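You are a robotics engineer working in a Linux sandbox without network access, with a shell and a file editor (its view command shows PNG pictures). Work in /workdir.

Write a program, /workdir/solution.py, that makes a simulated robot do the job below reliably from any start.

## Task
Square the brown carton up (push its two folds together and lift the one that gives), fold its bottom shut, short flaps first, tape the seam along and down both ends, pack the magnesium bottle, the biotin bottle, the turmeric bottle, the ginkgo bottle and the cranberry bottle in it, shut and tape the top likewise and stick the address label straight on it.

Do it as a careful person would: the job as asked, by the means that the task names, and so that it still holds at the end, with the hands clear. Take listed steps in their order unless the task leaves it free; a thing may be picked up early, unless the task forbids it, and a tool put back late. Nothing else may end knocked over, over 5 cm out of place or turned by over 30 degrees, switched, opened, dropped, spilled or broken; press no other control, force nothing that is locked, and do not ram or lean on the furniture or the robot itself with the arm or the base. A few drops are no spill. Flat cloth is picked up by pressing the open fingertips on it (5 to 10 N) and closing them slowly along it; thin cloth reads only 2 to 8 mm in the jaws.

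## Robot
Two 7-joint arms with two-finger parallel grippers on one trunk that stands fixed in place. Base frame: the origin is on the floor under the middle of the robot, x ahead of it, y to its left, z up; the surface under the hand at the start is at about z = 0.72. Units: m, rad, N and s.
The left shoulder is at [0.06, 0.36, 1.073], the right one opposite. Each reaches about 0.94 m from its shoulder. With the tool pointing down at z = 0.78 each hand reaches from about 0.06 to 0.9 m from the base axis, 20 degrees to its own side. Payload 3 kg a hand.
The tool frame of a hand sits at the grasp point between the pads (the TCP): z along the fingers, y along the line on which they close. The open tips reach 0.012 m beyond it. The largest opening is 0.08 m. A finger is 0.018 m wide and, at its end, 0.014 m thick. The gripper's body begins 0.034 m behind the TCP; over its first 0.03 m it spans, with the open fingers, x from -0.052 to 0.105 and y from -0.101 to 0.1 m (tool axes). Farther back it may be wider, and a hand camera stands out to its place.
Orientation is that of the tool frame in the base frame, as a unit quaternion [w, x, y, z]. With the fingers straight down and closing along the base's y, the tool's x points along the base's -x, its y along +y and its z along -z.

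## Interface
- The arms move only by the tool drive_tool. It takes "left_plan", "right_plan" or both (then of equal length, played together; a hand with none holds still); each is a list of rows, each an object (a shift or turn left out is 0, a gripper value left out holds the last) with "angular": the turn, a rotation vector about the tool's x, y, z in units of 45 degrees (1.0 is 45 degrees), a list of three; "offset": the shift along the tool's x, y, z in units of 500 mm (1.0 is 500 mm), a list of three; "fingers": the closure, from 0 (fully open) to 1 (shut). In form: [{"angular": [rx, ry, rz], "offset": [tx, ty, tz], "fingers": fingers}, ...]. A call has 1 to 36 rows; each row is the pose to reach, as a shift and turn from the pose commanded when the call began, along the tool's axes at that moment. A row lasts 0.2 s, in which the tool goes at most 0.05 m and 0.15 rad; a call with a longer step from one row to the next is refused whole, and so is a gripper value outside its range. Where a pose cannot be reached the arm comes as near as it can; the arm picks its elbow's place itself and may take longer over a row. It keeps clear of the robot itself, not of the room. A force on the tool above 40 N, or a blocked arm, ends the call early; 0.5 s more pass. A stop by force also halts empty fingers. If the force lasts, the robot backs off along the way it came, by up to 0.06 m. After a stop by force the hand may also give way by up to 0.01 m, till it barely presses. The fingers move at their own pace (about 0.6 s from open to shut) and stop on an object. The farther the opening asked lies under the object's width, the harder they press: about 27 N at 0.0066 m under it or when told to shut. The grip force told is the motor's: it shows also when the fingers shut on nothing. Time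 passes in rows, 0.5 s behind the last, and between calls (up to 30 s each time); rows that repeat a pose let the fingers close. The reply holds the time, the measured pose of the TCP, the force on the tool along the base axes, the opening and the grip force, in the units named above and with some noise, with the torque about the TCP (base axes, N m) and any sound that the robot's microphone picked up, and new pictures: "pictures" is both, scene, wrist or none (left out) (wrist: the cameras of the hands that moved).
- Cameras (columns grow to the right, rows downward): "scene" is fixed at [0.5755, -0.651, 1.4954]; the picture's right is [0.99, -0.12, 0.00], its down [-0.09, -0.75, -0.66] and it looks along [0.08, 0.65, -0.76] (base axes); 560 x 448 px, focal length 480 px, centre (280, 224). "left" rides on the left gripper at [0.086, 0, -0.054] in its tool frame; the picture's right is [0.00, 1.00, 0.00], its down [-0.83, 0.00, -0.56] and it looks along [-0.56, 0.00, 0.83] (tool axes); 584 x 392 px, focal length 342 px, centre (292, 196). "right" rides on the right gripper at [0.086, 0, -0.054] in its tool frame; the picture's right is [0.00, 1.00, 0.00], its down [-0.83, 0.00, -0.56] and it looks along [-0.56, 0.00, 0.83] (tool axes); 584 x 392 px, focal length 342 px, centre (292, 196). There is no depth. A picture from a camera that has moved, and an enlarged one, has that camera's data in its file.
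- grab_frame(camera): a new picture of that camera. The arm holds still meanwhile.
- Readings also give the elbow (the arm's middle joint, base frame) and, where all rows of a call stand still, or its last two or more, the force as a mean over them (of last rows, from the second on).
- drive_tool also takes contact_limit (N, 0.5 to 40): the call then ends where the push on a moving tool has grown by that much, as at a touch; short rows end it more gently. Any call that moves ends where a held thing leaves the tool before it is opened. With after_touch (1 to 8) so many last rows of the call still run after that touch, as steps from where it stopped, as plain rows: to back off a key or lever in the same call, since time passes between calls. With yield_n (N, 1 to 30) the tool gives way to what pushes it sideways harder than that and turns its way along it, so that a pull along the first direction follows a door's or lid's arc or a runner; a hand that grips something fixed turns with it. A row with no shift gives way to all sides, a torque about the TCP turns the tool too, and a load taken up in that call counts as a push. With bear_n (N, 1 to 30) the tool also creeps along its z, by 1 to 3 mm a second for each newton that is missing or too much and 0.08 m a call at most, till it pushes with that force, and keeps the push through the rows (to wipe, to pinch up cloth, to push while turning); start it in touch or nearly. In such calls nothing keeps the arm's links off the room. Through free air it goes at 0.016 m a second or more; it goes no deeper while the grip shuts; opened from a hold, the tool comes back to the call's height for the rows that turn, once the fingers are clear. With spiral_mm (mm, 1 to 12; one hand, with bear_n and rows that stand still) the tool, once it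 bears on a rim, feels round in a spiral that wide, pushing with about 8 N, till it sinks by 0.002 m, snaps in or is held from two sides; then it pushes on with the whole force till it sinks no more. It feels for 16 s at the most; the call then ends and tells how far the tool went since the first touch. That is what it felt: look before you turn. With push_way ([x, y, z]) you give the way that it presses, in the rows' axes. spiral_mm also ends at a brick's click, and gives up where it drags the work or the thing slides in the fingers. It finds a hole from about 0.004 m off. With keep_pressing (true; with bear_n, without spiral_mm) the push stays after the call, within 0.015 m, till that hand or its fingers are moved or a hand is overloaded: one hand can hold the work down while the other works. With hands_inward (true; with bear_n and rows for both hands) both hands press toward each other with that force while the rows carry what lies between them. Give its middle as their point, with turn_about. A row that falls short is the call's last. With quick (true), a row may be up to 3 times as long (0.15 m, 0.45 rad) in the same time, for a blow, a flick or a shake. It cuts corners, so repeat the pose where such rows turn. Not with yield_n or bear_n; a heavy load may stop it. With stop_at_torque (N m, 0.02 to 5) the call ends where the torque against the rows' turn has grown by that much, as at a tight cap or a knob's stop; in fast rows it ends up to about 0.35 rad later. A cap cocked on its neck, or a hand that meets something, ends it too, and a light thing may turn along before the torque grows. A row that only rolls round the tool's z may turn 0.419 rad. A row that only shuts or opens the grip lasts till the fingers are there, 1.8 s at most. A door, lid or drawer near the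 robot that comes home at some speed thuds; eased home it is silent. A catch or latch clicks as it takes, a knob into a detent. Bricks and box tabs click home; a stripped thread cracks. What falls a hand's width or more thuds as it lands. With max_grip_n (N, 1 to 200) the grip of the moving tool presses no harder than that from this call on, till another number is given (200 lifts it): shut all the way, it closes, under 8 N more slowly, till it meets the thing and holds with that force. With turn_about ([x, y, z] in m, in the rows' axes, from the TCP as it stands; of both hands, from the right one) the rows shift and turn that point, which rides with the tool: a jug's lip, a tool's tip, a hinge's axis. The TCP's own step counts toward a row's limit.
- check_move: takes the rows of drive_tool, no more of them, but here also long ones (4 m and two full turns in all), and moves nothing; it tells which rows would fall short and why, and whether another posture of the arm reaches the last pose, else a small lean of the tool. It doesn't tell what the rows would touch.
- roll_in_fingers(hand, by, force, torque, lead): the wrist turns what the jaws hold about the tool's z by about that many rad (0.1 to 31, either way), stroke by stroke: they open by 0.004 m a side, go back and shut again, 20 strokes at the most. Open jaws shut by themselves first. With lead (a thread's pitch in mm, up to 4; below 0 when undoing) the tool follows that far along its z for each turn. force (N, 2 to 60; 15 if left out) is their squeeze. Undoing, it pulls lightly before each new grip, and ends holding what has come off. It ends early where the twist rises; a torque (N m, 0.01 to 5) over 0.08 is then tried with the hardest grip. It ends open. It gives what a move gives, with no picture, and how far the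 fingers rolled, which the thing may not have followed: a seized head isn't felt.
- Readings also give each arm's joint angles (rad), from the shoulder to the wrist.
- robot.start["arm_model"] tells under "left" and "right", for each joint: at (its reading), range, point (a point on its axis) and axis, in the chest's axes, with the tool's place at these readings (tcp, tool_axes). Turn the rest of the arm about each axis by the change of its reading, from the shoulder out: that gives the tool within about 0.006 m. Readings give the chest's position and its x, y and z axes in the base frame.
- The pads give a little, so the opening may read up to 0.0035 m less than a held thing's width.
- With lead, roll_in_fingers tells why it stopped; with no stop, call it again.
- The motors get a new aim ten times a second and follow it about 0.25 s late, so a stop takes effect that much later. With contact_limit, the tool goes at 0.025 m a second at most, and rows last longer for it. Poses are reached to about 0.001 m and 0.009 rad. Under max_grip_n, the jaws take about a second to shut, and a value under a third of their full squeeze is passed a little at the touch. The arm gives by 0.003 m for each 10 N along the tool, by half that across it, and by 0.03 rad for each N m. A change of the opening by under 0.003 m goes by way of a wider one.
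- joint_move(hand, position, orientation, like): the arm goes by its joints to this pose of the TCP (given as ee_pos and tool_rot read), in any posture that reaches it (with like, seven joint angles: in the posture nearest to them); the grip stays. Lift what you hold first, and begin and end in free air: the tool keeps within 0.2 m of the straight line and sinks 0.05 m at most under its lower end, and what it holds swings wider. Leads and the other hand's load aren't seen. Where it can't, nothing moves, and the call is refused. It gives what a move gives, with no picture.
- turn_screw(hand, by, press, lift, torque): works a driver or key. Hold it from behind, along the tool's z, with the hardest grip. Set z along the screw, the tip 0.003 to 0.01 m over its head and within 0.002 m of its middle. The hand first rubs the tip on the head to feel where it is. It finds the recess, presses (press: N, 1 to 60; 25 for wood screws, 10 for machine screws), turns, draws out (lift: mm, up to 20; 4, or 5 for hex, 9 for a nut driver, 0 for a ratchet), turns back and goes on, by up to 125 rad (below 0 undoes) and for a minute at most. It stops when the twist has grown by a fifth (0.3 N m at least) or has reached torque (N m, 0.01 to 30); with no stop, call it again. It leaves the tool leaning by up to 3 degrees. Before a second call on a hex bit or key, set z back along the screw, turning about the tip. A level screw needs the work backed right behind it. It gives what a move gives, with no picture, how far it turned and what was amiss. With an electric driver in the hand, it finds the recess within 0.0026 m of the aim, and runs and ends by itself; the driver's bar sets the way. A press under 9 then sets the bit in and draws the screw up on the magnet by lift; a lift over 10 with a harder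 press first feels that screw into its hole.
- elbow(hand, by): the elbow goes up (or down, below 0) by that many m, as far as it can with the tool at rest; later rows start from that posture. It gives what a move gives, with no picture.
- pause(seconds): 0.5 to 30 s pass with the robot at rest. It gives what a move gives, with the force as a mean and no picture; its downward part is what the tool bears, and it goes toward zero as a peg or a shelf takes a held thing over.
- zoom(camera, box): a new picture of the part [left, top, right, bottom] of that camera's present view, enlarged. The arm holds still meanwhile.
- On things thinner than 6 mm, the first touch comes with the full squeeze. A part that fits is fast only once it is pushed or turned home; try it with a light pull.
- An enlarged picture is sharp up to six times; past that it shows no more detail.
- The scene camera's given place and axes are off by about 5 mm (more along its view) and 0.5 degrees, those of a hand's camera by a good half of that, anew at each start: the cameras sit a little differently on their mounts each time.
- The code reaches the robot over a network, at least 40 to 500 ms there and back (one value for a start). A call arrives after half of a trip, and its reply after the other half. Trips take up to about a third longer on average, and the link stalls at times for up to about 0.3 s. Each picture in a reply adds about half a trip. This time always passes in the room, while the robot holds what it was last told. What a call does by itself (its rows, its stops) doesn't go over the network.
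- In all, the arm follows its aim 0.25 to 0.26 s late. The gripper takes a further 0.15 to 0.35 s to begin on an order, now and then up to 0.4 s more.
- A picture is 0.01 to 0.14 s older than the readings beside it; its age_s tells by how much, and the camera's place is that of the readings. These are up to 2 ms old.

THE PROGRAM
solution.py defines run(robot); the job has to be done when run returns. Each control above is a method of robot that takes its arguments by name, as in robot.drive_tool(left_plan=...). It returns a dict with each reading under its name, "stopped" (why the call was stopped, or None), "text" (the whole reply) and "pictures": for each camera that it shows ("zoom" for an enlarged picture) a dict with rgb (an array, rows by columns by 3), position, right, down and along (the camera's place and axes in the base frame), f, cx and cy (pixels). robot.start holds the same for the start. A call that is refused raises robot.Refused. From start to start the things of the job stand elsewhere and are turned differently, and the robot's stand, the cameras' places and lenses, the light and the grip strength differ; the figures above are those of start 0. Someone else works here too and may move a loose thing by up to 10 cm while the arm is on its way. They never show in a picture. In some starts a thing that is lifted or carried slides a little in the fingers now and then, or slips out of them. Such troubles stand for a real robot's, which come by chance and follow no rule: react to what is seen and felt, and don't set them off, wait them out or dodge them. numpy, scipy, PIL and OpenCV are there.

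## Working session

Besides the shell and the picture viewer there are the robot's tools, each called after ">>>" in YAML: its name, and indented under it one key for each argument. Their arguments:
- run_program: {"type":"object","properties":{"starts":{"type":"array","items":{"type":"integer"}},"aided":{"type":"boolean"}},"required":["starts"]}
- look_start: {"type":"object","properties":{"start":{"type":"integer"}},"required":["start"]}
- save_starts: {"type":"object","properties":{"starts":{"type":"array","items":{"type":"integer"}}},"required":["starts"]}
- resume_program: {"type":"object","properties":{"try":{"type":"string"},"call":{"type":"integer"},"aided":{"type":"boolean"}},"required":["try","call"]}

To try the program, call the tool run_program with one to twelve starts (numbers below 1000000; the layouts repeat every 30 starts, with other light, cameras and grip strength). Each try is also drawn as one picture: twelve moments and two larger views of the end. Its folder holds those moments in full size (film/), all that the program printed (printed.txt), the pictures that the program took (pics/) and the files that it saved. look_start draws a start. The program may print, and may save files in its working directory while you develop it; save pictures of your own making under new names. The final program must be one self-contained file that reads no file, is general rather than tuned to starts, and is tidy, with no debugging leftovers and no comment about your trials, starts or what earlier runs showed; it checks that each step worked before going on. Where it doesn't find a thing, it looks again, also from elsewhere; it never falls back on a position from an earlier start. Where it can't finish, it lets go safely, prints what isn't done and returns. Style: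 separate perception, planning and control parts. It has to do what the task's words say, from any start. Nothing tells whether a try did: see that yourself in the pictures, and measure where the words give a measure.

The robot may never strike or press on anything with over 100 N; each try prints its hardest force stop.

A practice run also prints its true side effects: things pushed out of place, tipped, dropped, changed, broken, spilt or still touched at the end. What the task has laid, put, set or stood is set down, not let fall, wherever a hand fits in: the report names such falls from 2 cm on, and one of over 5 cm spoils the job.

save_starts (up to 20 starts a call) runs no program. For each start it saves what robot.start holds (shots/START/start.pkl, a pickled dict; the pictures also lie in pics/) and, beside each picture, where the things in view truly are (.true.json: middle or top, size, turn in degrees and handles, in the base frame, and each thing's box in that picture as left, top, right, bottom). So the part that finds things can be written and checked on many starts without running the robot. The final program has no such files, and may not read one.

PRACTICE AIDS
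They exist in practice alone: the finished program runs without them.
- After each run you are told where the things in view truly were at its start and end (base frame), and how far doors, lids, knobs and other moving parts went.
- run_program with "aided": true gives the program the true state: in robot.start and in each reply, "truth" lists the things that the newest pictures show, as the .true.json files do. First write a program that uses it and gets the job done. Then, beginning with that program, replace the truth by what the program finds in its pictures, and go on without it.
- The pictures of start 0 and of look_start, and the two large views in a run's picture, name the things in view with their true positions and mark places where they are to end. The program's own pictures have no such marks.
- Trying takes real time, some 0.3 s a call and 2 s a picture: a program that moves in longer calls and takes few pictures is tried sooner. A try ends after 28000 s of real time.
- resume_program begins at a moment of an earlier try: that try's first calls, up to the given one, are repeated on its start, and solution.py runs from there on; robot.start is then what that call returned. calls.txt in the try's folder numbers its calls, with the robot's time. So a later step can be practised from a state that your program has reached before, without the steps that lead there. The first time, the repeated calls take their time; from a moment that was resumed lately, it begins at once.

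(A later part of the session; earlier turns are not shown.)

```bash
cd /workdir; ls; wc -l dev/src/*.py; cat mk.sh; cat dev/hook.py
```

```text
__pycache__
dev
lg.sh
mk.sh
mont.py
pics
runs
shots
show.sh
solution.py
start0
tools_montage.py
tr.sh
viz
   106 dev/src/00_base.py
   136 dev/src/10_things.py
   430 dev/src/15_perception.py
   464 dev/src/20_planning.py
   172 dev/src/30_control.py
   827 dev/src/40_job.py
  2135 total
#!/bin/bash
# mk.sh final | mk.sh "{cfg}"
cd /workdir
if [ "$1" = final ]; then cat dev/src/*.py > solution.py
else (cat dev/src/*.py; echo "_CFG=${1:-dict()}"; cat dev/hook.py; [ -n "$2" ] && cat $2) > solution.py; fi
python3 -m pyflakes solution.py 2>/dev/null | head; python3 -m py_compile solution.py; wc -l solution.py

# ---- dev hook
import pickle as _pk, os as _os, time as _time, traceback as _tb, json as _json
from PIL import Image as _Im
_L=open('log.txt','w')
_print=print
def log(*a): _print(*a,file=_L,flush=True)
def print(*a): _print(*a); log('PRINT',*a)
np.set_printoptions(precision=3,suppress=True,linewidth=200)
class _Rob:
    def __init__(s,r): s._r=r; s.n=0; s.start=r.start; s.Refused=r.Refused; s.truth={}; s.t=0; s.C=open('trace.txt','w')
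    def __getattr__(s,k):
        f=getattr(s._r,k)
        def g(**kw):
            fr=[x for x in _tb.extract_stack() if x.name in Job.__dict__ or x.name in Roller.__dict__]
            where='%s:%d'%(fr[-1].name,fr[-1].lineno) if fr else ''
            try: r=f(**kw)
            except s.Refused as e: log('REFUSED',where,str(e)[:200]); raise
            s.n+=1; s.t=r.get('time_s',s.t)
            if r.get('truth'): s.truth={t['name']:t for t in r['truth']}
            if 'left_ee_pos' in r:
                ex=[l for l in r['text'].split('\n') if not l.startswith(('left_','right_','time_s','chest','stops so far','left joints','right joints','pictures'))]
                print_=lambda *a:_print(*a,file=s.C,flush=True)
                print_(s.n,'%.0f'%s.t,k[:5],where,*['%s %s F%s g%.4f q%s'%(h[0].upper(),np.round(r[h+'_ee_pos'],4),np.round(r[h+'_wrist_force'],1),r[h+'_finger_gap'],np.round(r[h+'_joint angles'],1)) for h in HANDS if h+'_plan' in kw or kw.get('hand')==h],'|',' '.join(ex)[:260])
                ex=[l for l in ex if 'as much as was asked' not in l and l not in('heard: rip','heard: rip, rip')]
                if ex and k=='drive_tool': log('  TEXT',s.n,where,' '.join(ex)[:260])
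            return r
        return g
def _fmt(c): return ' '.join('%s=%s'%(k,v if isinstance(v,str) else '%.3f'%v if k in 'xyz' else '%.0f'%v) for k,v in c.items()) if c else str(c)
_view=Job.view
def _v(s,hand):
    v=_view(s,hand); r=s.arms.robot; _Im.fromarray(v.rgb.astype(np.uint8)).save('v%03d.png'%r.n)
    _pk.dump(dict(told=tuple(v.told),f=v.focal,c=v.centre,hand=hand,grey=v.camera.grey,mount=v.camera.mount,hands={h:tuple(s.arms.pose(h).opened(s.arms.gap(h))) for h in HANDS},truth=r.truth,carton=s.carton,expected=s.expected),open('v%03d.pkl'%r.n,'wb'))
    return v
Job.view=_v
_tc=track_carton
def track_carton(views,guesses):
    c,sup=_tc(views,guesses); T=_R.truth
    tr=' '.join(sorted('%s=%.0f'%(''.join(w[0] for w in n.split()[2:]),t['now']) for n,t in T.items() if 'now' in t and abs(t['now'])>2.5 and 'carton' in n))
    k=T.get('brown carton'); e=''
    if k and c:
        F=carton_frame(c); d=min((F.point(vec(s*WIDTH/2*cos(c['corner']),s*(WIDTH/2*sin(c['corner'])+CARD/2),0))-k['centre'] for s in (1,-1)),key=np.linalg.norm); e='err %s %.0f'%((d*1000).round(0),wrap(c['yaw']-k['yaw'],90))
    log('  see',_R.n,_fmt(c).replace('stance=',''),'sup %.2f'%sup,e,tr); return c,sup
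def _wrap(name,tn):
    f=globals()[name]
    def g(views,*a):
        r=f(views,*a); t=_R.truth.get(tn(*a)); log('  '+name,_R.n,tn(*a),_fmt(r),'err %s'%((vec(r['x'],r['y'])-t['centre'][:2])*1000).round(0) +(' tilt %.0f'%t['tilt'] if t.get('tilt',0)>20 else '') if r and t else t and (t['centre'],t.get('tilt')) or ''); return r
    globals()[name]=g
_wrap('find_gun',lambda:'red tape gun'); _wrap('find_bottle',lambda b,*a:b.name+' bottle'); _wrap('find_label',lambda *a:'address label')
_ns=Job.next_step
def _plain(o):
    if isinstance(o,Pose): return ('POSE',)+tuple(o)
    if isinstance(o,Camera): return ('CAM',o.__dict__)
    if isinstance(o,Bottle): return ('BOT',o.name)
    if isinstance(o,dict): return {(('BOT',k.name) if isinstance(k,Bottle) else k):_plain(v) for k,v in o.items()}
    return o
def _rich(o):
    if isinstance(o,tuple) and o and isinstance(o[0],str):
        if o[0]=='POSE': return Pose(*o[1:])
        if o[0]=='CAM': c=Camera(o[1]['hand']); c.__dict__.update(o[1]); return c
        if o[0]=='BOT': return next(b for b in BOTTLES if b.name==o[1])
    if isinstance(o,dict): return {_rich(k):_rich(v) for k,v in o.items()}
    return o
def _n(s):
    st=_ns(s); r=s.arms.robot; nm=st and st.__name__
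    log('STEP',nm,'call',r.n,'t=%.0f'%r.t,'wall %.0f'%(_time.time()-_T0))
    _pk.dump({k:_plain(v) for k,v in s.__dict__.items() if k!='arms'},open('state%d.pkl'%r.n,'wb'))
    if nm in _CFG.get('stop',[]) or max(s.tries.values(),default=0)>_CFG.get('maxtries',99) or s.tries.get('trouble',0)>_CFG.get('maxtrouble',99): raise SystemError
    return st
Job.next_step=_n
_ra=Roller.follow
def _r(s,path,trim):
    n=_R.n; trim=_ra(s,path,trim); log('  roll',n,_R.n-n,len(path),(trim*1000).round(0),'grip %.0f'%s.arms.reply['right_grasp_force']); return trim
Roller.follow=_r
_gs=find_gun_seat
def find_gun_seat(v,h):
    r=_gs(v,h); t=_R.truth.get('red tape gun'); log('  seat',_R.n,r and {k:round(float(x),4) for k,x in r.items()},(h.local(t['centre'])*1000).round(1) if t else ''); return r
_ai=area_inside
def area_inside(v,b,c):
    r=_ai(v,b,c); log('  inside',_R.n,b.name,{o.name[:3]:int(1e6*_ai(v,o,c)) for o in BOTTLES}); return r
_ji=Job.__init__
def _i(s,r):
    global _J; _J=s; _ji(s,r); s.arms.rng=np.random.default_rng(int(1e4*abs(r.start['left_ee_pos'][0]+r.start['right_ee_pos'][1]))+_CFG.get('seed',0)); s.arms.fuse=None; s.arms.last=None; s.arms.made=Counter()
Job.__init__=_i
_dr=Arms._drive
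def _d(s,rows,opt):
    h=next((h for h in HANDS if _J.in_hand[h]),None); held=h and _J.in_hand[h]
    if held!=s.last:
        s.last=held; s.fuse=None
        if held:
            kind='gun' if held=='gun' else 'bottle'; p,top,most=_CFG.get(kind,(0,0,0))
            if (kind=='bottle' or _J.carton['stance'] in _CFG.get('gunat',(UPRIGHT,))) and s.made[kind]<most and s.rng.random()<p: s.fuse=int(s.rng.integers(*top)); s.made[kind]+=1
    if s.fuse is not None and h in rows:
        if s.fuse<len(rows[h]) and not opt:
            k=max(s.fuse,1); s.fuse=None; R=rows[h][:k+2]; R=R[:k]+[p.opened(.08) for p in R[k:] or R[-1:]]
            _dr(s,{h:R},opt); log('INJECT',_R.n,held if held=='gun' else held.name,s.aim[h].p); _dr(s,{h:[s.aim[h].moved(.03*Z)]},{}); _dr(s,{h:[s.aim[h].opened(0)]},{}); raise Trouble('injected')
        s.fuse-=len(rows[h])
    return _dr(s,rows,opt)
Arms._drive=_d
_run=run
def run(robot):
    global _R,_T0
    _R=_Rob(robot); _T0=_time.time()
    if _CFG.get('state'):
        def sv(s):
            s.__dict__.update(_rich(_pk.load(open(_CFG['state'],'rb')))); s.tries=Counter(); _R.n=_CFG.get('n',int(_CFG['state'].split('state')[-1][:-4])); exec(_CFG.get('pre',''),{**globals(),'s':s})
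        Job.survey=sv
    try: _run(_R)
    except SystemError: log('STOPPED by dev')
    except Exception: log(_tb.format_exc()[-1500:]); raise
    log('END t=%.0f calls %d wall %.0f'%(_R.t,_R.n,_time.time()-_T0))
```

```bash
cd /workdir; cat dev/src/00_base.py dev/src/10_things.py
```

```text
"""Set up a flat carton, tape its bottom, pack five bottles, tape its top and label it.

The parts: geometry, the things of the job, perception (pictures to places), planning (places to
paths of the hands), control (paths to calls of the robot) and the job, which runs and checks each step.
Lengths are in metres and angles in degrees; places are in the base frame unless said otherwise.
"""
from collections import Counter
from typing import NamedTuple, Optional

import cv2
import numpy as np
from scipy.spatial.transform import Rotation

# ======================================================================================== geometry

X, Y, Z = np.eye(3)
HANDS = ("left", "right")
SIDE = {"left": 1, "right": -1}


def vec(*values):
    return np.array(values, float)


def unit(v):
    return np.asarray(v, float) / np.linalg.norm(v)


def cos(degrees):
    return np.cos(np.radians(degrees))


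def sin(degrees):
    return np.sin(np.radians(degrees))


def wrap(degrees, period=360):
    """The same angle, brought as near to zero as its period allows."""
    return (degrees + period / 2) % period - period / 2


def turn(axis, degrees):
    return Rotation.from_rotvec(unit(axis) * np.radians(degrees)).as_matrix()


def rotation_between(start, end):
    """The rotation vector (rad, in the axes of start) that leads from one orientation to another."""
    return Rotation.from_matrix(start.T @ end).as_rotvec()


def axes(z, x):
    """The orientation with this z axis and its x axis as near to x as can be."""
    z = unit(z)
    x = unit(x - z * (x @ z))
    return np.column_stack([x, np.cross(z, x), z])


class Pose(NamedTuple):
    """A frame; for a hand also the opening of its fingers (None leaves them as they are)."""
    p: np.ndarray
    R: np.ndarray
    gap: Optional[float] = None

    def moved(self, shift):
        return self._replace(p=self.p + shift)

    def opened(self, gap):
        return self._replace(gap=gap)

    def at_height(self, z):
        return self._replace(p=vec(self.p[0], self.p[1], z))

    def point(self, local):
        return self.p + np.asarray(local) @ self.R.T

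    def local(self, point):
        return (np.asarray(point) - self.p) @ self.R

    def inverse(self):
        return Pose(-self.p @ self.R, self.R.T)

    def __matmul__(self, other):
        return Pose(self.point(other.p), self.R @ other.R, other.gap)


def level(x, y, z, yaw):
    return Pose(vec(x, y, z), turn(Z, yaw))


def box(corner, a, b, c):
    """The eight corners of the box spanned by three edges."""
    return np.array([corner + i * a + j * b + k * c for i in (0, 1) for j in (0, 1) for k in (0, 1)])


def block(xs, ys, zs):
    return np.array([(x, y, z) for x in xs for y in ys for z in zs], float)


def drum(x, y, radius, low, high, sides=24):
    """The corners of an upright prism that stands for a cylinder."""
    angles = np.arange(sides) * 360 / sides
    return np.array([(x + radius * cos(a), y + radius * sin(a), z) for z in (low, high) for a in angles])


DOWN = axes(-Z, -X)

# =========================================================================== the things of the job
# A shape is a list of convex solids, each given by its corners; a state is a dict of named numbers.

TABLE = 0.72
LENGTH, WIDTH, WALL, FLAP, CARD = 0.21, 0.15, 0.111, 0.0757, 0.0034
SIDE_WALL, END_WALL = (WIDTH + CARD) / 2, (LENGTH + CARD) / 2
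SHORT_DROP, SLOT = 0.004, 0.0035
FLAPS = ("right", "far", "left", "near")
LYING, UPSIDE_DOWN, ON_END, UPRIGHT = "lying", "upside down", "on end", "upright"


def new_carton(stance, x, y, yaw, corner=90.0, **flaps):
    """The state of the carton. Its flaps are those of the end being worked on: 0 is open, 90 shut."""
    return {"stance": stance, "x": x, "y": y, "yaw": yaw, "corner": corner, **dict.fromkeys(FLAPS, 0.0), **flaps}


def place_of(thing, z=TABLE):
    return level(thing["x"], thing["y"], z, thing.get("yaw", 0.0))


def carton_frame(carton):
    """The middle of the walls: x along the long ones, z toward the flaps being worked on."""
    corner = carton["corner"]
    if carton["stance"] == LYING:
        local = Pose(vec(0, -WIDTH / 2 * cos(corner), CARD + WIDTH / 2 * sin(corner)), axes(-X, -Y))
    elif carton["stance"] == ON_END:
        local = Pose((LENGTH / 2 + CARD) * Z, axes(-X, Z) @ turn(Z, 90 - corner))
    else:
        local = Pose((WALL / 2 + (FLAP if carton["stance"] == UPSIDE_DOWN else CARD / 2)) * Z, np.eye(3))
    return place_of(carton) @ local


def rim_frame(carton):
    """The middle of the hinges of the long flaps."""
    return carton_frame(carton) @ Pose(WALL / 2 * Z, np.eye(3))


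def lid_frame(carton):
    """The middle of the outer face of the shut flaps."""
    return rim_frame(carton).moved(CARD / 2 * Z)


def carton_shape(carton):
    across = WIDTH * vec(cos(carton["corner"]), sin(carton["corner"]), 0)
    start = -(LENGTH * X + across) / 2
    other_end = 0.0 if carton["stance"] in (LYING, UPSIDE_DOWN) else 90.0
    panels = []
    for name, edge in zip(FLAPS, (LENGTH * X, across, -LENGTH * X, -across)):
        along = unit(edge)
        out = vec(along[1], -along[0], 0)
        panels.append(box(start - WALL / 2 * Z, edge, CARD * out, WALL * Z))
        for up, angle in ((Z, carton[name]), (-Z, other_end)):
            hinge = start + SLOT * along + CARD / 2 * out + (WALL / 2 - SHORT_DROP * (name in ("far", "near"))) * up
            face = CARD * (out * cos(angle) + up * sin(angle))
            panels.append(box(hinge - face / 2, edge - 2 * SLOT * along, face, FLAP * (up * cos(angle) - out * sin(angle))))
        start = start + edge
    return list(carton_frame(carton).point(panels))


class Bottle(NamedTuple):
    name: str
    width: float
    height: float
    cap_width: float
    cap_colour: str
    band_colour: str

    def frame(self, state):
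        """The middle of the bottle's foot, z toward the cap. The place of a lying one is its middle, x toward the cap."""
        if state["stance"] == LYING:
            return place_of(state, TABLE + self.width / 2) @ Pose(-self.height / 2 * X, turn(Y, 90))
        return place_of(state)

    def shape(self, state):
        cap = drum(0, 0, self.cap_width / 2, self.height - 0.016, self.height)
        body = drum(0, 0, self.width / 2 - 0.0006, 0.002, self.height - 0.027)
        shoulder = drum(0, 0, 0.4 * self.width, 0.0, self.height - 0.021)
        return [self.frame(state).point(solid) for solid in (cap, np.vstack([body, shoulder]))]

    def coat(self):
        """Points of its surface with their normals, in its frame: on the band, beside the band and on the cap."""
        def side(width, heights):
            around = drum(0, 0, 1, 0, 0, 16)[:16]
            return np.vstack([np.hstack([around * width / 2 + z * Z, around]) for z in heights])

        top = np.hstack([drum(0, 0, 0.35 * self.cap_width, self.height, self.height, 6), np.tile(Z, (12, 1))])
        return (side(self.width, self.height * vec(0.24, 0.35, 0.47, 0.58)), side(self.width, self.height * vec(0.05, 0.14, 0.67, 0.72)),
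                np.vstack([side(self.cap_width, self.height - vec(0.004, 0.011)), top]))


BOTTLES = (Bottle("magnesium", 0.048, 0.088, 0.040, "pale", "blue"),
           Bottle("biotin", 0.042, 0.076, 0.034, "pale", "pink"),
           Bottle("turmeric", 0.048, 0.086, 0.040, "black", "orange"),
           Bottle("ginkgo", 0.045, 0.082, 0.0375, "green", "green"),
           Bottle("cranberry", 0.045, 0.084, 0.0375, "red", "red"))

# The tape gun lies on its side, x from the handle toward the roller.
GUN_HANDLE = block((-0.153, -0.024), (-0.027, -0.007), (0.014, 0.044))
GUN_ROLL, GUN_ROLL_RADIUS, GUN_HUB_RADIUS, GUN_HUB_TOP = vec(0.035, 0.010), 0.055, 0.037, 0.056
GUN_GRIP = Pose(vec(-0.03, -0.017, 0.032), DOWN)


def gun_shape(gun):
    """The red parts of the tape gun."""
    hub = drum(*GUN_ROLL, GUN_HUB_RADIUS, GUN_HUB_TOP - 0.002, GUN_HUB_TOP)
    return [place_of(gun).point(part) for part in (GUN_HANDLE, hub)]


def seat_shift(seat):
    """In the tool's frame: how a held thing has pivoted between the pads and sunk along the fingers."""
    return Pose(vec(0, seat["aside"], seat["sink"]), turn(Y, seat["pivot"]))


# The label's x runs along it, away from the end that stands out over the feeder's peel bar.
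LABEL_LENGTH, LABEL_WIDTH, LABEL_ON_FEEDER = 0.114, 0.076, TABLE + 0.075
FEEDER_YAWS = np.arange(-60, 61, 4)


def label_shape(label):
    sheet = block((-LABEL_LENGTH / 2, LABEL_LENGTH / 2), (-LABEL_WIDTH / 2, LABEL_WIDTH / 2), (0,))
    return [place_of(label, label["z"]).point(sheet)]


def feeder_shape(label):
    return [place_of(label).point(block((-0.04, 0.09), (-0.055, 0.055), (0, LABEL_ON_FEEDER - TABLE)))]


def hand_shape(pose):
    """The fingers and the body of a gripper."""
    parts = [block((-0.032, 0.032), (-0.102, 0.102), (-0.11, -0.036))]
    for side in (1, -1):
        pad = side * (pose.gap / 2 + vec(-0.002, 0.018))
        root = side * (pose.gap / 2 + vec(0.0, 0.05))
        parts.append(np.vstack([block((-0.011, 0.011), pad, (0.014,)), block((-0.016, 0.016), root, (-0.036,))]))
    return [pose.point(part) for part in parts]
```

```bash
cd /workdir; cat dev/src/15_perception.py
```

```text
# ====================================================================================== perception

CELL = 0.004
MAP_X, MAP_Y = np.arange(0.40, 1.08, CELL), np.arange(-0.70, 0.44, CELL)


def ramp(value, zero, one):
    return np.clip((value - zero) / (one - zero), 0, 1)


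# How well a pixel fits a colour, from log(red/green), log(green/blue) and log brightness against the table.
COLOURS = {
    "card": lambda a, b, v: ramp(a + b, .15, .33) * ramp(a + b, 1.35, 1.05) * ramp(b - .5 * a, -.02, .06) * ramp(a, 0, .06),
    "orange": lambda a, b, v: ramp(a + b, .2, .7) * ramp(b - .5 * a, -.02, .06) * ramp(a, 0, .06),
    "red": lambda a, b, v: ramp(a - 1.3 * np.abs(b), .1, .35),
    "green": lambda a, b, v: ramp(-a, .05, .18) * ramp(b, 0, .12),
    "blue": lambda a, b, v: ramp(-a - b, .12, .3) * ramp(-b, .06, .15),
    "pink": lambda a, b, v: ramp(a, .06, .18) * ramp(-b, .01, .08) * ramp(a, .8, .55),
    "grey": lambda a, b, v: ramp(np.hypot(a, b), .18, .1),
    "pale": lambda a, b, v: ramp(np.hypot(a, b), .18, .1) * ramp(v, -1.2, .3),
    "white": lambda a, b, v: ramp(np.hypot(a, b), .3, .18) * ramp(v, -.1, .3),
    "black": lambda a, b, v: ramp(np.hypot(a, b), .22, .12) * ramp(v, -.5, -.9),
}


class Camera:
    """What has been learnt about a hand camera: the table's grey in it, and how it sits on its mount."""
    MOUNT = {"tx": .003, "ty": .003, "tz": .003, "rx": .3, "ry": .3, "rz": .3}

    def __init__(self, hand):
        self.hand = hand
        self.grey = None
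        self.mount = {hand + name: 0.0 for name in self.MOUNT}

    def offset(self, trial):
        values = [trial.get(name, value) for name, value in self.mount.items()]
        return Pose(vec(*values[:3]), Rotation.from_rotvec(values[3:], degrees=True).as_matrix())


class View:
    """A picture with its camera's place; what the grippers hide is left out."""

    def __init__(self, picture, camera, hands):
        self.camera = camera
        self.told = Pose(np.array(picture["position"]), np.column_stack([picture[k] for k in ("right", "down", "along")]))
        self.focal, self.centre = picture["f"], vec(picture["cx"], picture["cy"]) - 0.5
        self.rgb = picture["rgb"].astype(np.float32)
        self.size = self.rgb.shape[:2]
        self.log = np.log(cv2.GaussianBlur(self.rgb, (0, 0), 0.8) + 4)
        self.maps = {}
        parts = [part for hand, pose in hands.items() for part in hand_shape(pose)[hand == camera.hand:]]
        self.clear = 1.0 - self.silhouette(parts)
        if camera.grey is None:
            camera.grey = self._table_grey()

    def _table_grey(self):
        pixels = self.log[self.clear > 0][::7]
        pixels = pixels[pixels[:, 1] > np.percentile(pixels[:, 1], 35)]
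        tint = np.zeros(2)
        for reach in (0.25, 0.12, 0.06):
            chroma = -np.diff(pixels, axis=1)
            near = np.linalg.norm(chroma - tint, axis=1) < reach
            tint = np.median(chroma[near], axis=0)
        return np.median(pixels[near, 1]) + vec(tint[0], 0, -tint[1])

    def colour(self, name):
        if name not in self.maps:
            r, g, b = np.moveaxis(self.log - self.camera.grey, 2, 0)
            self.maps[name] = COLOURS[name](r - g, g - b, (r + g + b) / 3).astype(np.float32)
        return self.maps[name]

    def project(self, points, trial=None):
        local = (self.told @ self.camera.offset(trial or {})).local(points)
        return self.centre + self.focal * local[..., :2] / np.maximum(local[..., 2:], 0.005)

    def silhouette(self, shape, shrink=1):
        mask = np.zeros((self.size[0] // shrink, self.size[1] // shrink), np.uint8)
        pixels = ((self.project(np.vstack(shape)) + 0.5) / shrink - 0.5) * 16
        for corners in np.split(pixels.astype(np.int32), np.cumsum([len(solid) for solid in shape])[:-1]):
            cv2.fillConvexPoly(mask, cv2.convexHull(corners), 1, cv2.LINE_8, 4)
        return mask.astype(np.float32)

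    @staticmethod
    def read(image, pixels):
        """The image's values at a table of pixels; zero beyond its border."""
        pixels = np.asarray(pixels, np.float32)
        return cv2.remap(image, pixels[..., 0], pixels[..., 1], cv2.INTER_LINEAR)

    def outline(self, shape, spacing=4):
        """Points on the shape's silhouette, as weights of its corners, and the outward normals there."""
        corners = self.project(np.vstack(shape))
        weights, normals, first = [], [], 0
        for solid in shape:
            hull = first + cv2.convexHull(corners[first:first + len(solid)].astype(np.float32), returnPoints=False)[:, 0]
            first += len(solid)
            for i, j in zip(hull, np.roll(hull, -1)):
                edge = corners[j] - corners[i]
                count = min(int(np.linalg.norm(edge) / spacing + 0.7), 200)
                for t in (np.arange(count) + 0.5) / max(count, 1):
                    weights.append(np.zeros(len(corners)))
                    weights[-1][[i, j]] = 1 - t, t
                    normals.append(unit((edge[1], -edge[0])))
        weights, normals = np.reshape(weights, (-1, len(corners))), np.reshape(normals, (-1, 2))
        if not len(weights):
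            return weights, normals
        probes = (weights @ corners)[:, None] + normals[:, None] * vec(-5, 1.5, 5)[:, None]
        keep = (self.read(self.clear, probes).min(1) > 0.99) & (self.read(self.silhouette(shape), probes)[:, 1:].max(1) < 0.6)
        return weights[keep], normals[keep]

    def edges(self, pixels, normals, colour, reach):
        """How far along each normal the thing's edge lies, and whether one was found."""
        def profile(image, offsets):
            return self.read(image, pixels[:, None] + normals[:, None] * offsets[..., None])

        offsets = np.arange(-reach - 3, reach + 4.0)
        values = profile(self.colour(colour), offsets)[..., None] if colour else 2.5 * profile(self.log, offsets)
        inside = (values[:, :-6] + values[:, 1:-5] + values[:, 2:-4]) / 3
        outside = (values[:, 4:-2] + values[:, 5:-1] + values[:, 6:]) / 3
        contrast = (inside - outside)[..., 0] if colour else np.linalg.norm(inside - outside, axis=2)
        best = np.argmax(contrast * (1 - 0.5 * (offsets[3:-3] / reach) ** 2), axis=1)
        rough = offsets[3:-3][best]
        rgb = profile(self.rgb, rough[:, None] + np.arange(-2.75, 3, 0.5))
        inner, outer = rgb[:, :2].mean(1, keepdims=True), rgb[:, -2:].mean(1, keepdims=True)
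        share = ((rgb - outer) * (inner - outer)).sum(2) / (((inner - outer) ** 2).sum(2) + 1e-6)
        return rough - 3 + 0.5 * np.clip(share, 0, 1).sum(1), contrast[np.arange(len(best)), best] > 0.35


def fit(shape_of, guess, spread, views, colour, reaches=(10, 6, 4, 3, 3)):
    """Adjust the numbers named in spread, which tells how unsure each is, till the outline lies on the edges seen.

    Gives the state and the share of its outline that the pictures bear out.
    """
    names, sigma = list(spread), vec(*spread.values())
    state, support = dict(guess), 0.0
    for reach in reaches:
        shape = shape_of(state)
        trials = [state] + [{**state, name: state[name] + 0.01 * spread[name]} for name in names]
        corners = [np.vstack(shape_of(trial)) for trial in trials]
        normal, pull = np.eye(len(names)), vec(*(guess[name] - state[name] for name in names)) / sigma
        seen = agreed = 0
        for view in views:
            weights, normals = view.outline(shape)
            if not len(weights):
                continue
            pixels = np.array([view.project(weights @ points, trial) for points, trial in zip(corners, trials)])
            misfit, found = view.edges(pixels[0], normals, colour, reach)
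            slope = ((pixels[1:] - pixels[0]) * normals).sum(2) / 0.01
            trust = 0.25 * found / (1 + (misfit / (0.35 * reach)) ** 2) ** 2
            normal += (slope * trust) @ slope.T
            pull += (slope * trust) @ misfit
            seen += len(weights)
            agreed += np.sum(found & (np.abs(misfit) < 2))
        for name, change in zip(names, np.linalg.solve(normal, pull) * sigma):
            state[name] += change
        support = agreed / max(seen, 20)
    return state, support


def climb(shape_of, guess, steps, views, colour):
    """Adjust the numbers named in steps, coarsely, till the silhouette covers most of the colour and little else."""
    gains = [cv2.resize((view.colour(colour) - 0.5) * view.clear, None, fx=0.25, fy=0.25, interpolation=cv2.INTER_AREA)
             for view in views]

    def score(state):
        shape = shape_of(state)
        return (sum(np.sum(view.silhouette(shape, 4) * gain) for view, gain in zip(views, gains))
                - 3 * sum(abs(state[name] - guess[name]) / step for name, step in steps.items()))

    state, best = guess, score(guess)
    for scale in (1, 0.5, 0.25):
        for _ in range(12):
            trials = [{**state, name: state[name] + k * scale * step} for name, step in steps.items() for k in (-2, -1, 1, 2)]
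            scores = [score(trial) for trial in trials]
            if max(scores) <= best:
                break
            state, best = trials[int(np.argmax(scores))], max(scores)
    return state


def ground_map(views, colour, z, nearer=0.0):
    """How well the pictures show this colour at each place of the level plane at height z; 0.25 where unseen.

    With nearer, each place is looked at so much closer to the camera, on the face of what may stand there.
    """
    places = np.dstack([*np.meshgrid(MAP_X, MAP_Y, indexing="ij"), np.full((len(MAP_X), len(MAP_Y)), z)])
    total, count = 0.0025, 0.01
    for view in views:
        toward = (view.told.p - places) * (X + Y)
        pixels = view.project(places + nearer * toward / (np.linalg.norm(toward, axis=2, keepdims=True) + 1e-6))
        total = total + view.read(view.colour(colour) * view.clear, pixels)
        count = count + view.read(view.clear, pixels)
    return total / count


def patch(xs, ys, step=0.008):
    """Points that fill a rectangle."""
    return np.array([(x, y) for x in np.linspace(*xs, int(np.ptp(xs) / step) + 1)
                     for y in np.linspace(*ys, int(np.ptp(ys) / step) + 1)])


def ring(radius, centre=(0, 0), count=12):
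    return drum(*centre, radius, 0, 0, count)[:count, :2]


def scan(layers, yaws=(0,)):
    """For each place and turn, how well a pattern fits; a layer is a ground map, points of the pattern and a weight."""
    margin = int(0.32 / CELL)
    scores = np.zeros((len(yaws), len(MAP_X), len(MAP_Y)), np.float32)
    for ground, points, weight in layers:
        padded = np.pad(ground.astype(np.float32), margin) * weight / len(points)
        for score, yaw in zip(scores, yaws):
            for i, j in np.rint(points @ turn(Z, yaw)[:2, :2].T / CELL).astype(int) + margin:
                score += padded[i:i + len(MAP_X), j:j + len(MAP_Y)]
    return scores


def best_place(scores, yaws=(0,)):
    k, i, j = np.unravel_index(np.argmax(scores), scores.shape)
    return {"x": MAP_X[i], "y": MAP_Y[j], "yaw": float(yaws[k])}, scores[k, i, j]


def peaks(scores, yaws, count):
    """The best places that lie well apart."""
    places = []
    for _ in range(count):
        places.append(best_place(scores, yaws)[0])
        scores = scores * (np.hypot(MAP_X[:, None] - places[-1]["x"], MAP_Y - places[-1]["y"]) > 0.027)
    return places


PLACE = {"x": 0.02, "y": 0.02, "yaw": 5.0}


def find_flat_carton(views):
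    card, yaws = ground_map(views, "card", TABLE + 0.008), np.arange(-60, 61, 4)
    around = np.vstack([patch((x, x), (-0.25, 0.1), 0.02) for x in (-0.145, 0.145)]
                       + [patch((-0.12, 0.12), (y, y), 0.02) for y in (-0.27, 0.12)])
    place, _ = best_place(scan([(card, patch((-0.12, 0.12), (-0.245, 0.095), 0.024), 1), (card, around, -0.7)], yaws), yaws)
    carton, support = fit(carton_shape, new_carton(LYING, **place, corner=2.0), PLACE, views, "card")
    return carton if support > 0.5 else None


def calibrate(cameras, carton, views):
    """Learn how the cameras sit on their mounts from the flat carton, seen with the hands turned different ways."""
    state, spread = {**carton, "lift": 0.0}, {**PLACE, "lift": 0.003}
    for hand, camera in cameras.items():
        state.update(camera.mount)
        spread.update({hand + name: sigma for name, sigma in Camera.MOUNT.items()})
    state, _ = fit(lambda trial: [panel + trial["lift"] * Z for panel in carton_shape(trial)],
                   state, spread, views, "card", (8, 6, 4, 3, 3, 3))
    for camera in cameras.values():
        camera.mount = {name: state[name] for name in camera.mount}
    return {name: state[name] for name in carton}


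def find_gun(views):
    hub, handle = (ground_map(views, "red", TABLE + z) for z in (GUN_HUB_TOP, 0.04))
    yaws = np.arange(-180, 180, 5)
    layers = [(hub, np.vstack([ring(0.012, GUN_ROLL, 4), ring(0.03, GUN_ROLL)]), 0.5), (hub, ring(0.046, GUN_ROLL), -0.3),
              (handle, patch((-0.15, -0.035), (-0.018, -0.018)), 0.5)]
    place, score = best_place(scan(layers, yaws), yaws)
    gun, support = fit(gun_shape, place, PLACE, views, "red")
    return gun if score > 0.55 and support > 0.5 else None


def find_gun_seat(view, hand):
    """How the tape gun sits in the fingers, from its handle right under that hand's camera."""
    def shape(seat):
        handle = np.maximum(GUN_HANDLE, vec(-0.115, -1, -1))
        return [(hand @ seat_shift(seat) @ GUN_GRIP.inverse()).point(handle)]

    seat = climb(shape, {"aside": 0.0, "sink": 0.0, "pivot": 0.0}, {"sink": 0.004, "pivot": 4.0}, [view], "red")
    seat, support = fit(shape, seat, {"aside": 0.002, "sink": 0.003, "pivot": 4.0}, [view], "red", (14, 8, 4, 3))
    return seat if support > 0.4 else None


def find_label(views, z, yaws, near=None):
    """The label lying at this height: anywhere, or within a hand's length of a place."""
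    white, grey = ground_map(views, "white", z), ground_map(views, "grey", z)
    half_x, half_y = LABEL_LENGTH / 2, LABEL_WIDTH / 2

    def border(grow):
        xs, ys = (-half_x - grow, half_x + grow), (-half_y - grow, half_y + grow)
        return np.vstack([patch(xs, (y, y)) for y in ys] + [patch((x, x), ys) for x in xs])

    layers = [(white, border(-0.004), 0.7), (grey, border(-0.02), 0.3), (white, border(0.005), -0.8)]
    allowed = np.hypot(MAP_X[:, None] - near["x"], MAP_Y - near["y"]) < 0.11 if near else 1
    place, score = best_place(scan(layers, yaws) * allowed, yaws)
    label, support = fit(label_shape, {**place, "z": z}, PLACE, views, "white", (6, 4, 3, 3))
    return label if score > 0.5 and support > 0.5 else None


def clarity(shape, views, shifts):
    """For each shift of the shape, how clear the edges are on which its outline then lies."""
    contrasts = [np.zeros((len(shifts), 5))]
    for view in views:
        weights, normals = view.outline(shape)
        if len(weights):
            pixels = view.project(weights @ np.vstack(shape) + shifts[:, None])
            step = view.read(view.log, pixels + 1.5 * normals) - view.read(view.log, pixels - 1.5 * normals)
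            contrasts.append(np.tanh(np.linalg.norm(step, axis=2) / 0.25))
    return np.hstack(contrasts).mean(1)


def likeness(bottle, state, views, shifts):
    """For each shift of this state, how like the bottle the pictures look there, by its colours and its outline."""
    frame, shares = bottle.frame(state), []
    for part, colour, unseen in zip(bottle.coat(), (bottle.band_colour, bottle.band_colour, bottle.cap_colour), (0.6, 0.0, 0.4)):
        points, normals = frame.point(part[:, :3]), part[:, 3:] @ frame.R.T
        total, count = 0.5 * unseen, 0.5
        for view in views:
            facing = ramp(normals @ unit(view.told.p - points.mean(0)), 0.25, 0.9)
            pixels = view.project(points + shifts[:, None])
            seen = view.read(view.clear, pixels) * facing
            total, count = total + np.sum(view.read(view.colour(colour), pixels) * seen, 1), count + seen.sum(1)
        shares.append(total / count)
    band, beside, cap = shares
    return clarity(bottle.shape(state), views, shifts) * ramp(band - beside, -0.1, 0.6) * ramp(cap, 0.15, 0.6)


def standing_hopes(views, bottle):
    """How well the colours suit the bottle standing at each place."""
    radius = bottle.cap_width / 2
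    top = ground_map(views, bottle.cap_colour, TABLE + bottle.height)
    cap = scan([(top, np.vstack([ring(0.3 * radius, count=4), ring(0.7 * radius)]), 1)])
    alone = ramp(scan([(top, ring(1.5 * radius), 1)]), 2.0, 0.0)
    band = scan([(ground_map(views, bottle.band_colour, TABLE + z, bottle.width / 2), ring(0.007, count=4), 1 / 3)
                 for z in (0.022, 0.032, 0.042)])
    return cap * alone * band


def lying_hopes(views, bottle, yaws):
    """How well the colours along its upper side suit the bottle lying at each place and turn."""
    def part(colour, width, low, high):
        points = patch(bottle.height * vec(low - 0.5, high - 0.5), (-0.012, 0.012), 0.008)
        return scan([(ground_map(views, colour, TABLE + (bottle.width + 0.9 * width) / 2), points, 1)], yaws)

    band, foot, shoulder = (part(bottle.band_colour, bottle.width, *span) for span in ((0.22, 0.6), (0.1, 0.1), (0.7, 0.7)))
    return np.maximum(band - (foot + shoulder) / 2, 0) * part(bottle.cap_colour, bottle.cap_width, 0.85, 0.96)


def find_bottle(views, bottle, table_edge, near=None):
    """Colours tell where the bottle may stand or lie; a closer comparison tells at which of these places it does."""
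    yaws, shifts = np.arange(-180, 180, 10), patch((-0.014, 0.014), (-0.014, 0.014), 0.002) @ np.eye(2, 3)
    on_table = MAP_X[:, None] > table_edge
    trials = [{**place, "stance": UPRIGHT} for place in peaks(on_table * standing_hopes(views, bottle), (0,), 5)]
    trials += [{**place, "yaw": wrap(place["yaw"] + turned), "stance": LYING}
               for place in peaks(on_table * lying_hopes(views, bottle, yaws), yaws, 3) for turned in (-15, 0, 15, 165, 180, 195)]
    found = []
    for trial in trials + [near] * bool(near):
        scores = likeness(bottle, trial, views, shifts)
        dx, dy, _ = shifts[np.argmax(scores)]
        found.append((scores.max(), {**trial, "x": trial["x"] + dx, "y": trial["y"] + dy}))
    score, place = max(found, key=lambda entry: entry[0])
    spread = {"x": 0.005, "y": 0.005, **({"yaw": 8.0} if place["stance"] == LYING else {})}
    place, support = fit(bottle.shape, place, spread, views, None, (4, 3))
    return place if score > 0.3 and support > 0.4 else None


def area_inside(views, bottle, carton):
    """The most that a view shows of the bottle's telling colour through the opening of the upright carton."""
    rim, step = rim_frame(carton), 0.002
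    opening = rim.point(patch((-0.1, 0.1), (-0.07, 0.07), step) @ np.eye(2, 3))[None]
    colour = bottle.band_colour if bottle.cap_colour == "pale" else bottle.cap_colour
    return max(np.sum(view.read(view.colour(colour) * view.clear, view.project(opening)) > 0.5) for view in views) * step ** 2


def find_table_edge(views):
    """The x of the table's front edge, from pictures taken above the table."""
    pale = ground_map(views, "pale", TABLE)[:, np.abs(MAP_Y) < 0.4]
    rise = pale[3:] + pale[2:-1] - pale[1:-2] - pale[:-3]
    return MAP_X[1 + np.argmax(np.clip(rise, -0.3, 0.3).mean(1))] + CELL / 2


def bare_table(views):
    """For each place of the map, how much of the table around it is seen to be bare."""
    return scan([(ground_map(views, "grey", TABLE), np.vstack([ring(0.02), ring(0.05)]), 1)])[0]


def with_other_flaps(carton):
    """The standing carton with its flaps in the other ways in which they come to rest."""
    ways = ((88, 25, 25), (88, 50, 50), (88, 90, 90), (88, -80, 40), (88, -80, -80), (0, -80, -80), (0, 0, 0))
    return [{**carton, "far": short, "near": short, "left": left, "right": right}
            for short, left, right in ways if carton["stance"] in (UPSIDE_DOWN, UPRIGHT)]


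def track_carton(views, guesses):
    """The carton's state, sought from each of the guesses in turn, and how well the pictures bear it out."""
    best, best_support = None, 0.0
    for guess in guesses + with_other_flaps(guesses[-1]):
        steps, spread = {"x": 0.016, "y": 0.016, "yaw": 6.0}, {**PLACE, "corner": 4.0}
        if guess["stance"] == LYING:
            steps["corner"] = 8.0
        elif guess["stance"] != ON_END:
            steps.update(dict.fromkeys(FLAPS, 16.0))
            spread.update(dict.fromkeys(FLAPS, 6.0))
        state, support = fit(carton_shape, climb(carton_shape, guess, steps, views, "card"), spread, views, "card")
        if support > best_support + 0.03:
            best, best_support = state, support
        if best_support > 0.74:
            break
    if best and max(best["left"], best["right"]) > 35:
        best.update({name: 88.0 for name in ("far", "near") if best[name] > 45})
    return best, best_support


def taped_share(views, points, facing, aside):
    """The share of these points of a face that look unlike the card to both sides, in the best view."""
    shares = [0.0]
    for view in views:
        pixels = view.project(np.array([points, points + aside, points - aside]))
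        seen = view.read(view.clear, pixels).min(0) > 0.99
        if unit(view.told.p - points.mean(0)) @ facing > 0.2 and seen.mean() > 0.5:
            colours = view.read(view.log, pixels)[:, seen]
            change = colours[0] - colours[1:]
            unlike, redder = np.linalg.norm(change, axis=2).min(0) > 0.15, (change[..., 0] - change[..., 1]).min(0) > 0.05
            shares.append(np.mean(unlike | redder))
    return max(shares)


def bare_parts_of_seam(views, carton):
    """Which of the seam and its two ends show no tape."""
    rim = rim_frame(carton)
    parts = {"along the seam": (np.insert(patch((-0.1, 0.1), (-0.01, 0.01), 0.01), 2, CARD / 2, axis=1), Z)}
    for name, end in (("down the far end", 1), ("down the near end", -1)):
        wall = np.insert(patch((-0.01, 0.01), (-0.034, -0.01), 0.005), 0, end * (END_WALL + CARD / 2), axis=1)
        parts[name] = (wall, end * X)
    return [name for name, (points, facing) in parts.items()
            if taped_share(views, rim.point(points), rim.R @ facing, 0.05 * rim.R[:, 1]) < 0.8]
```

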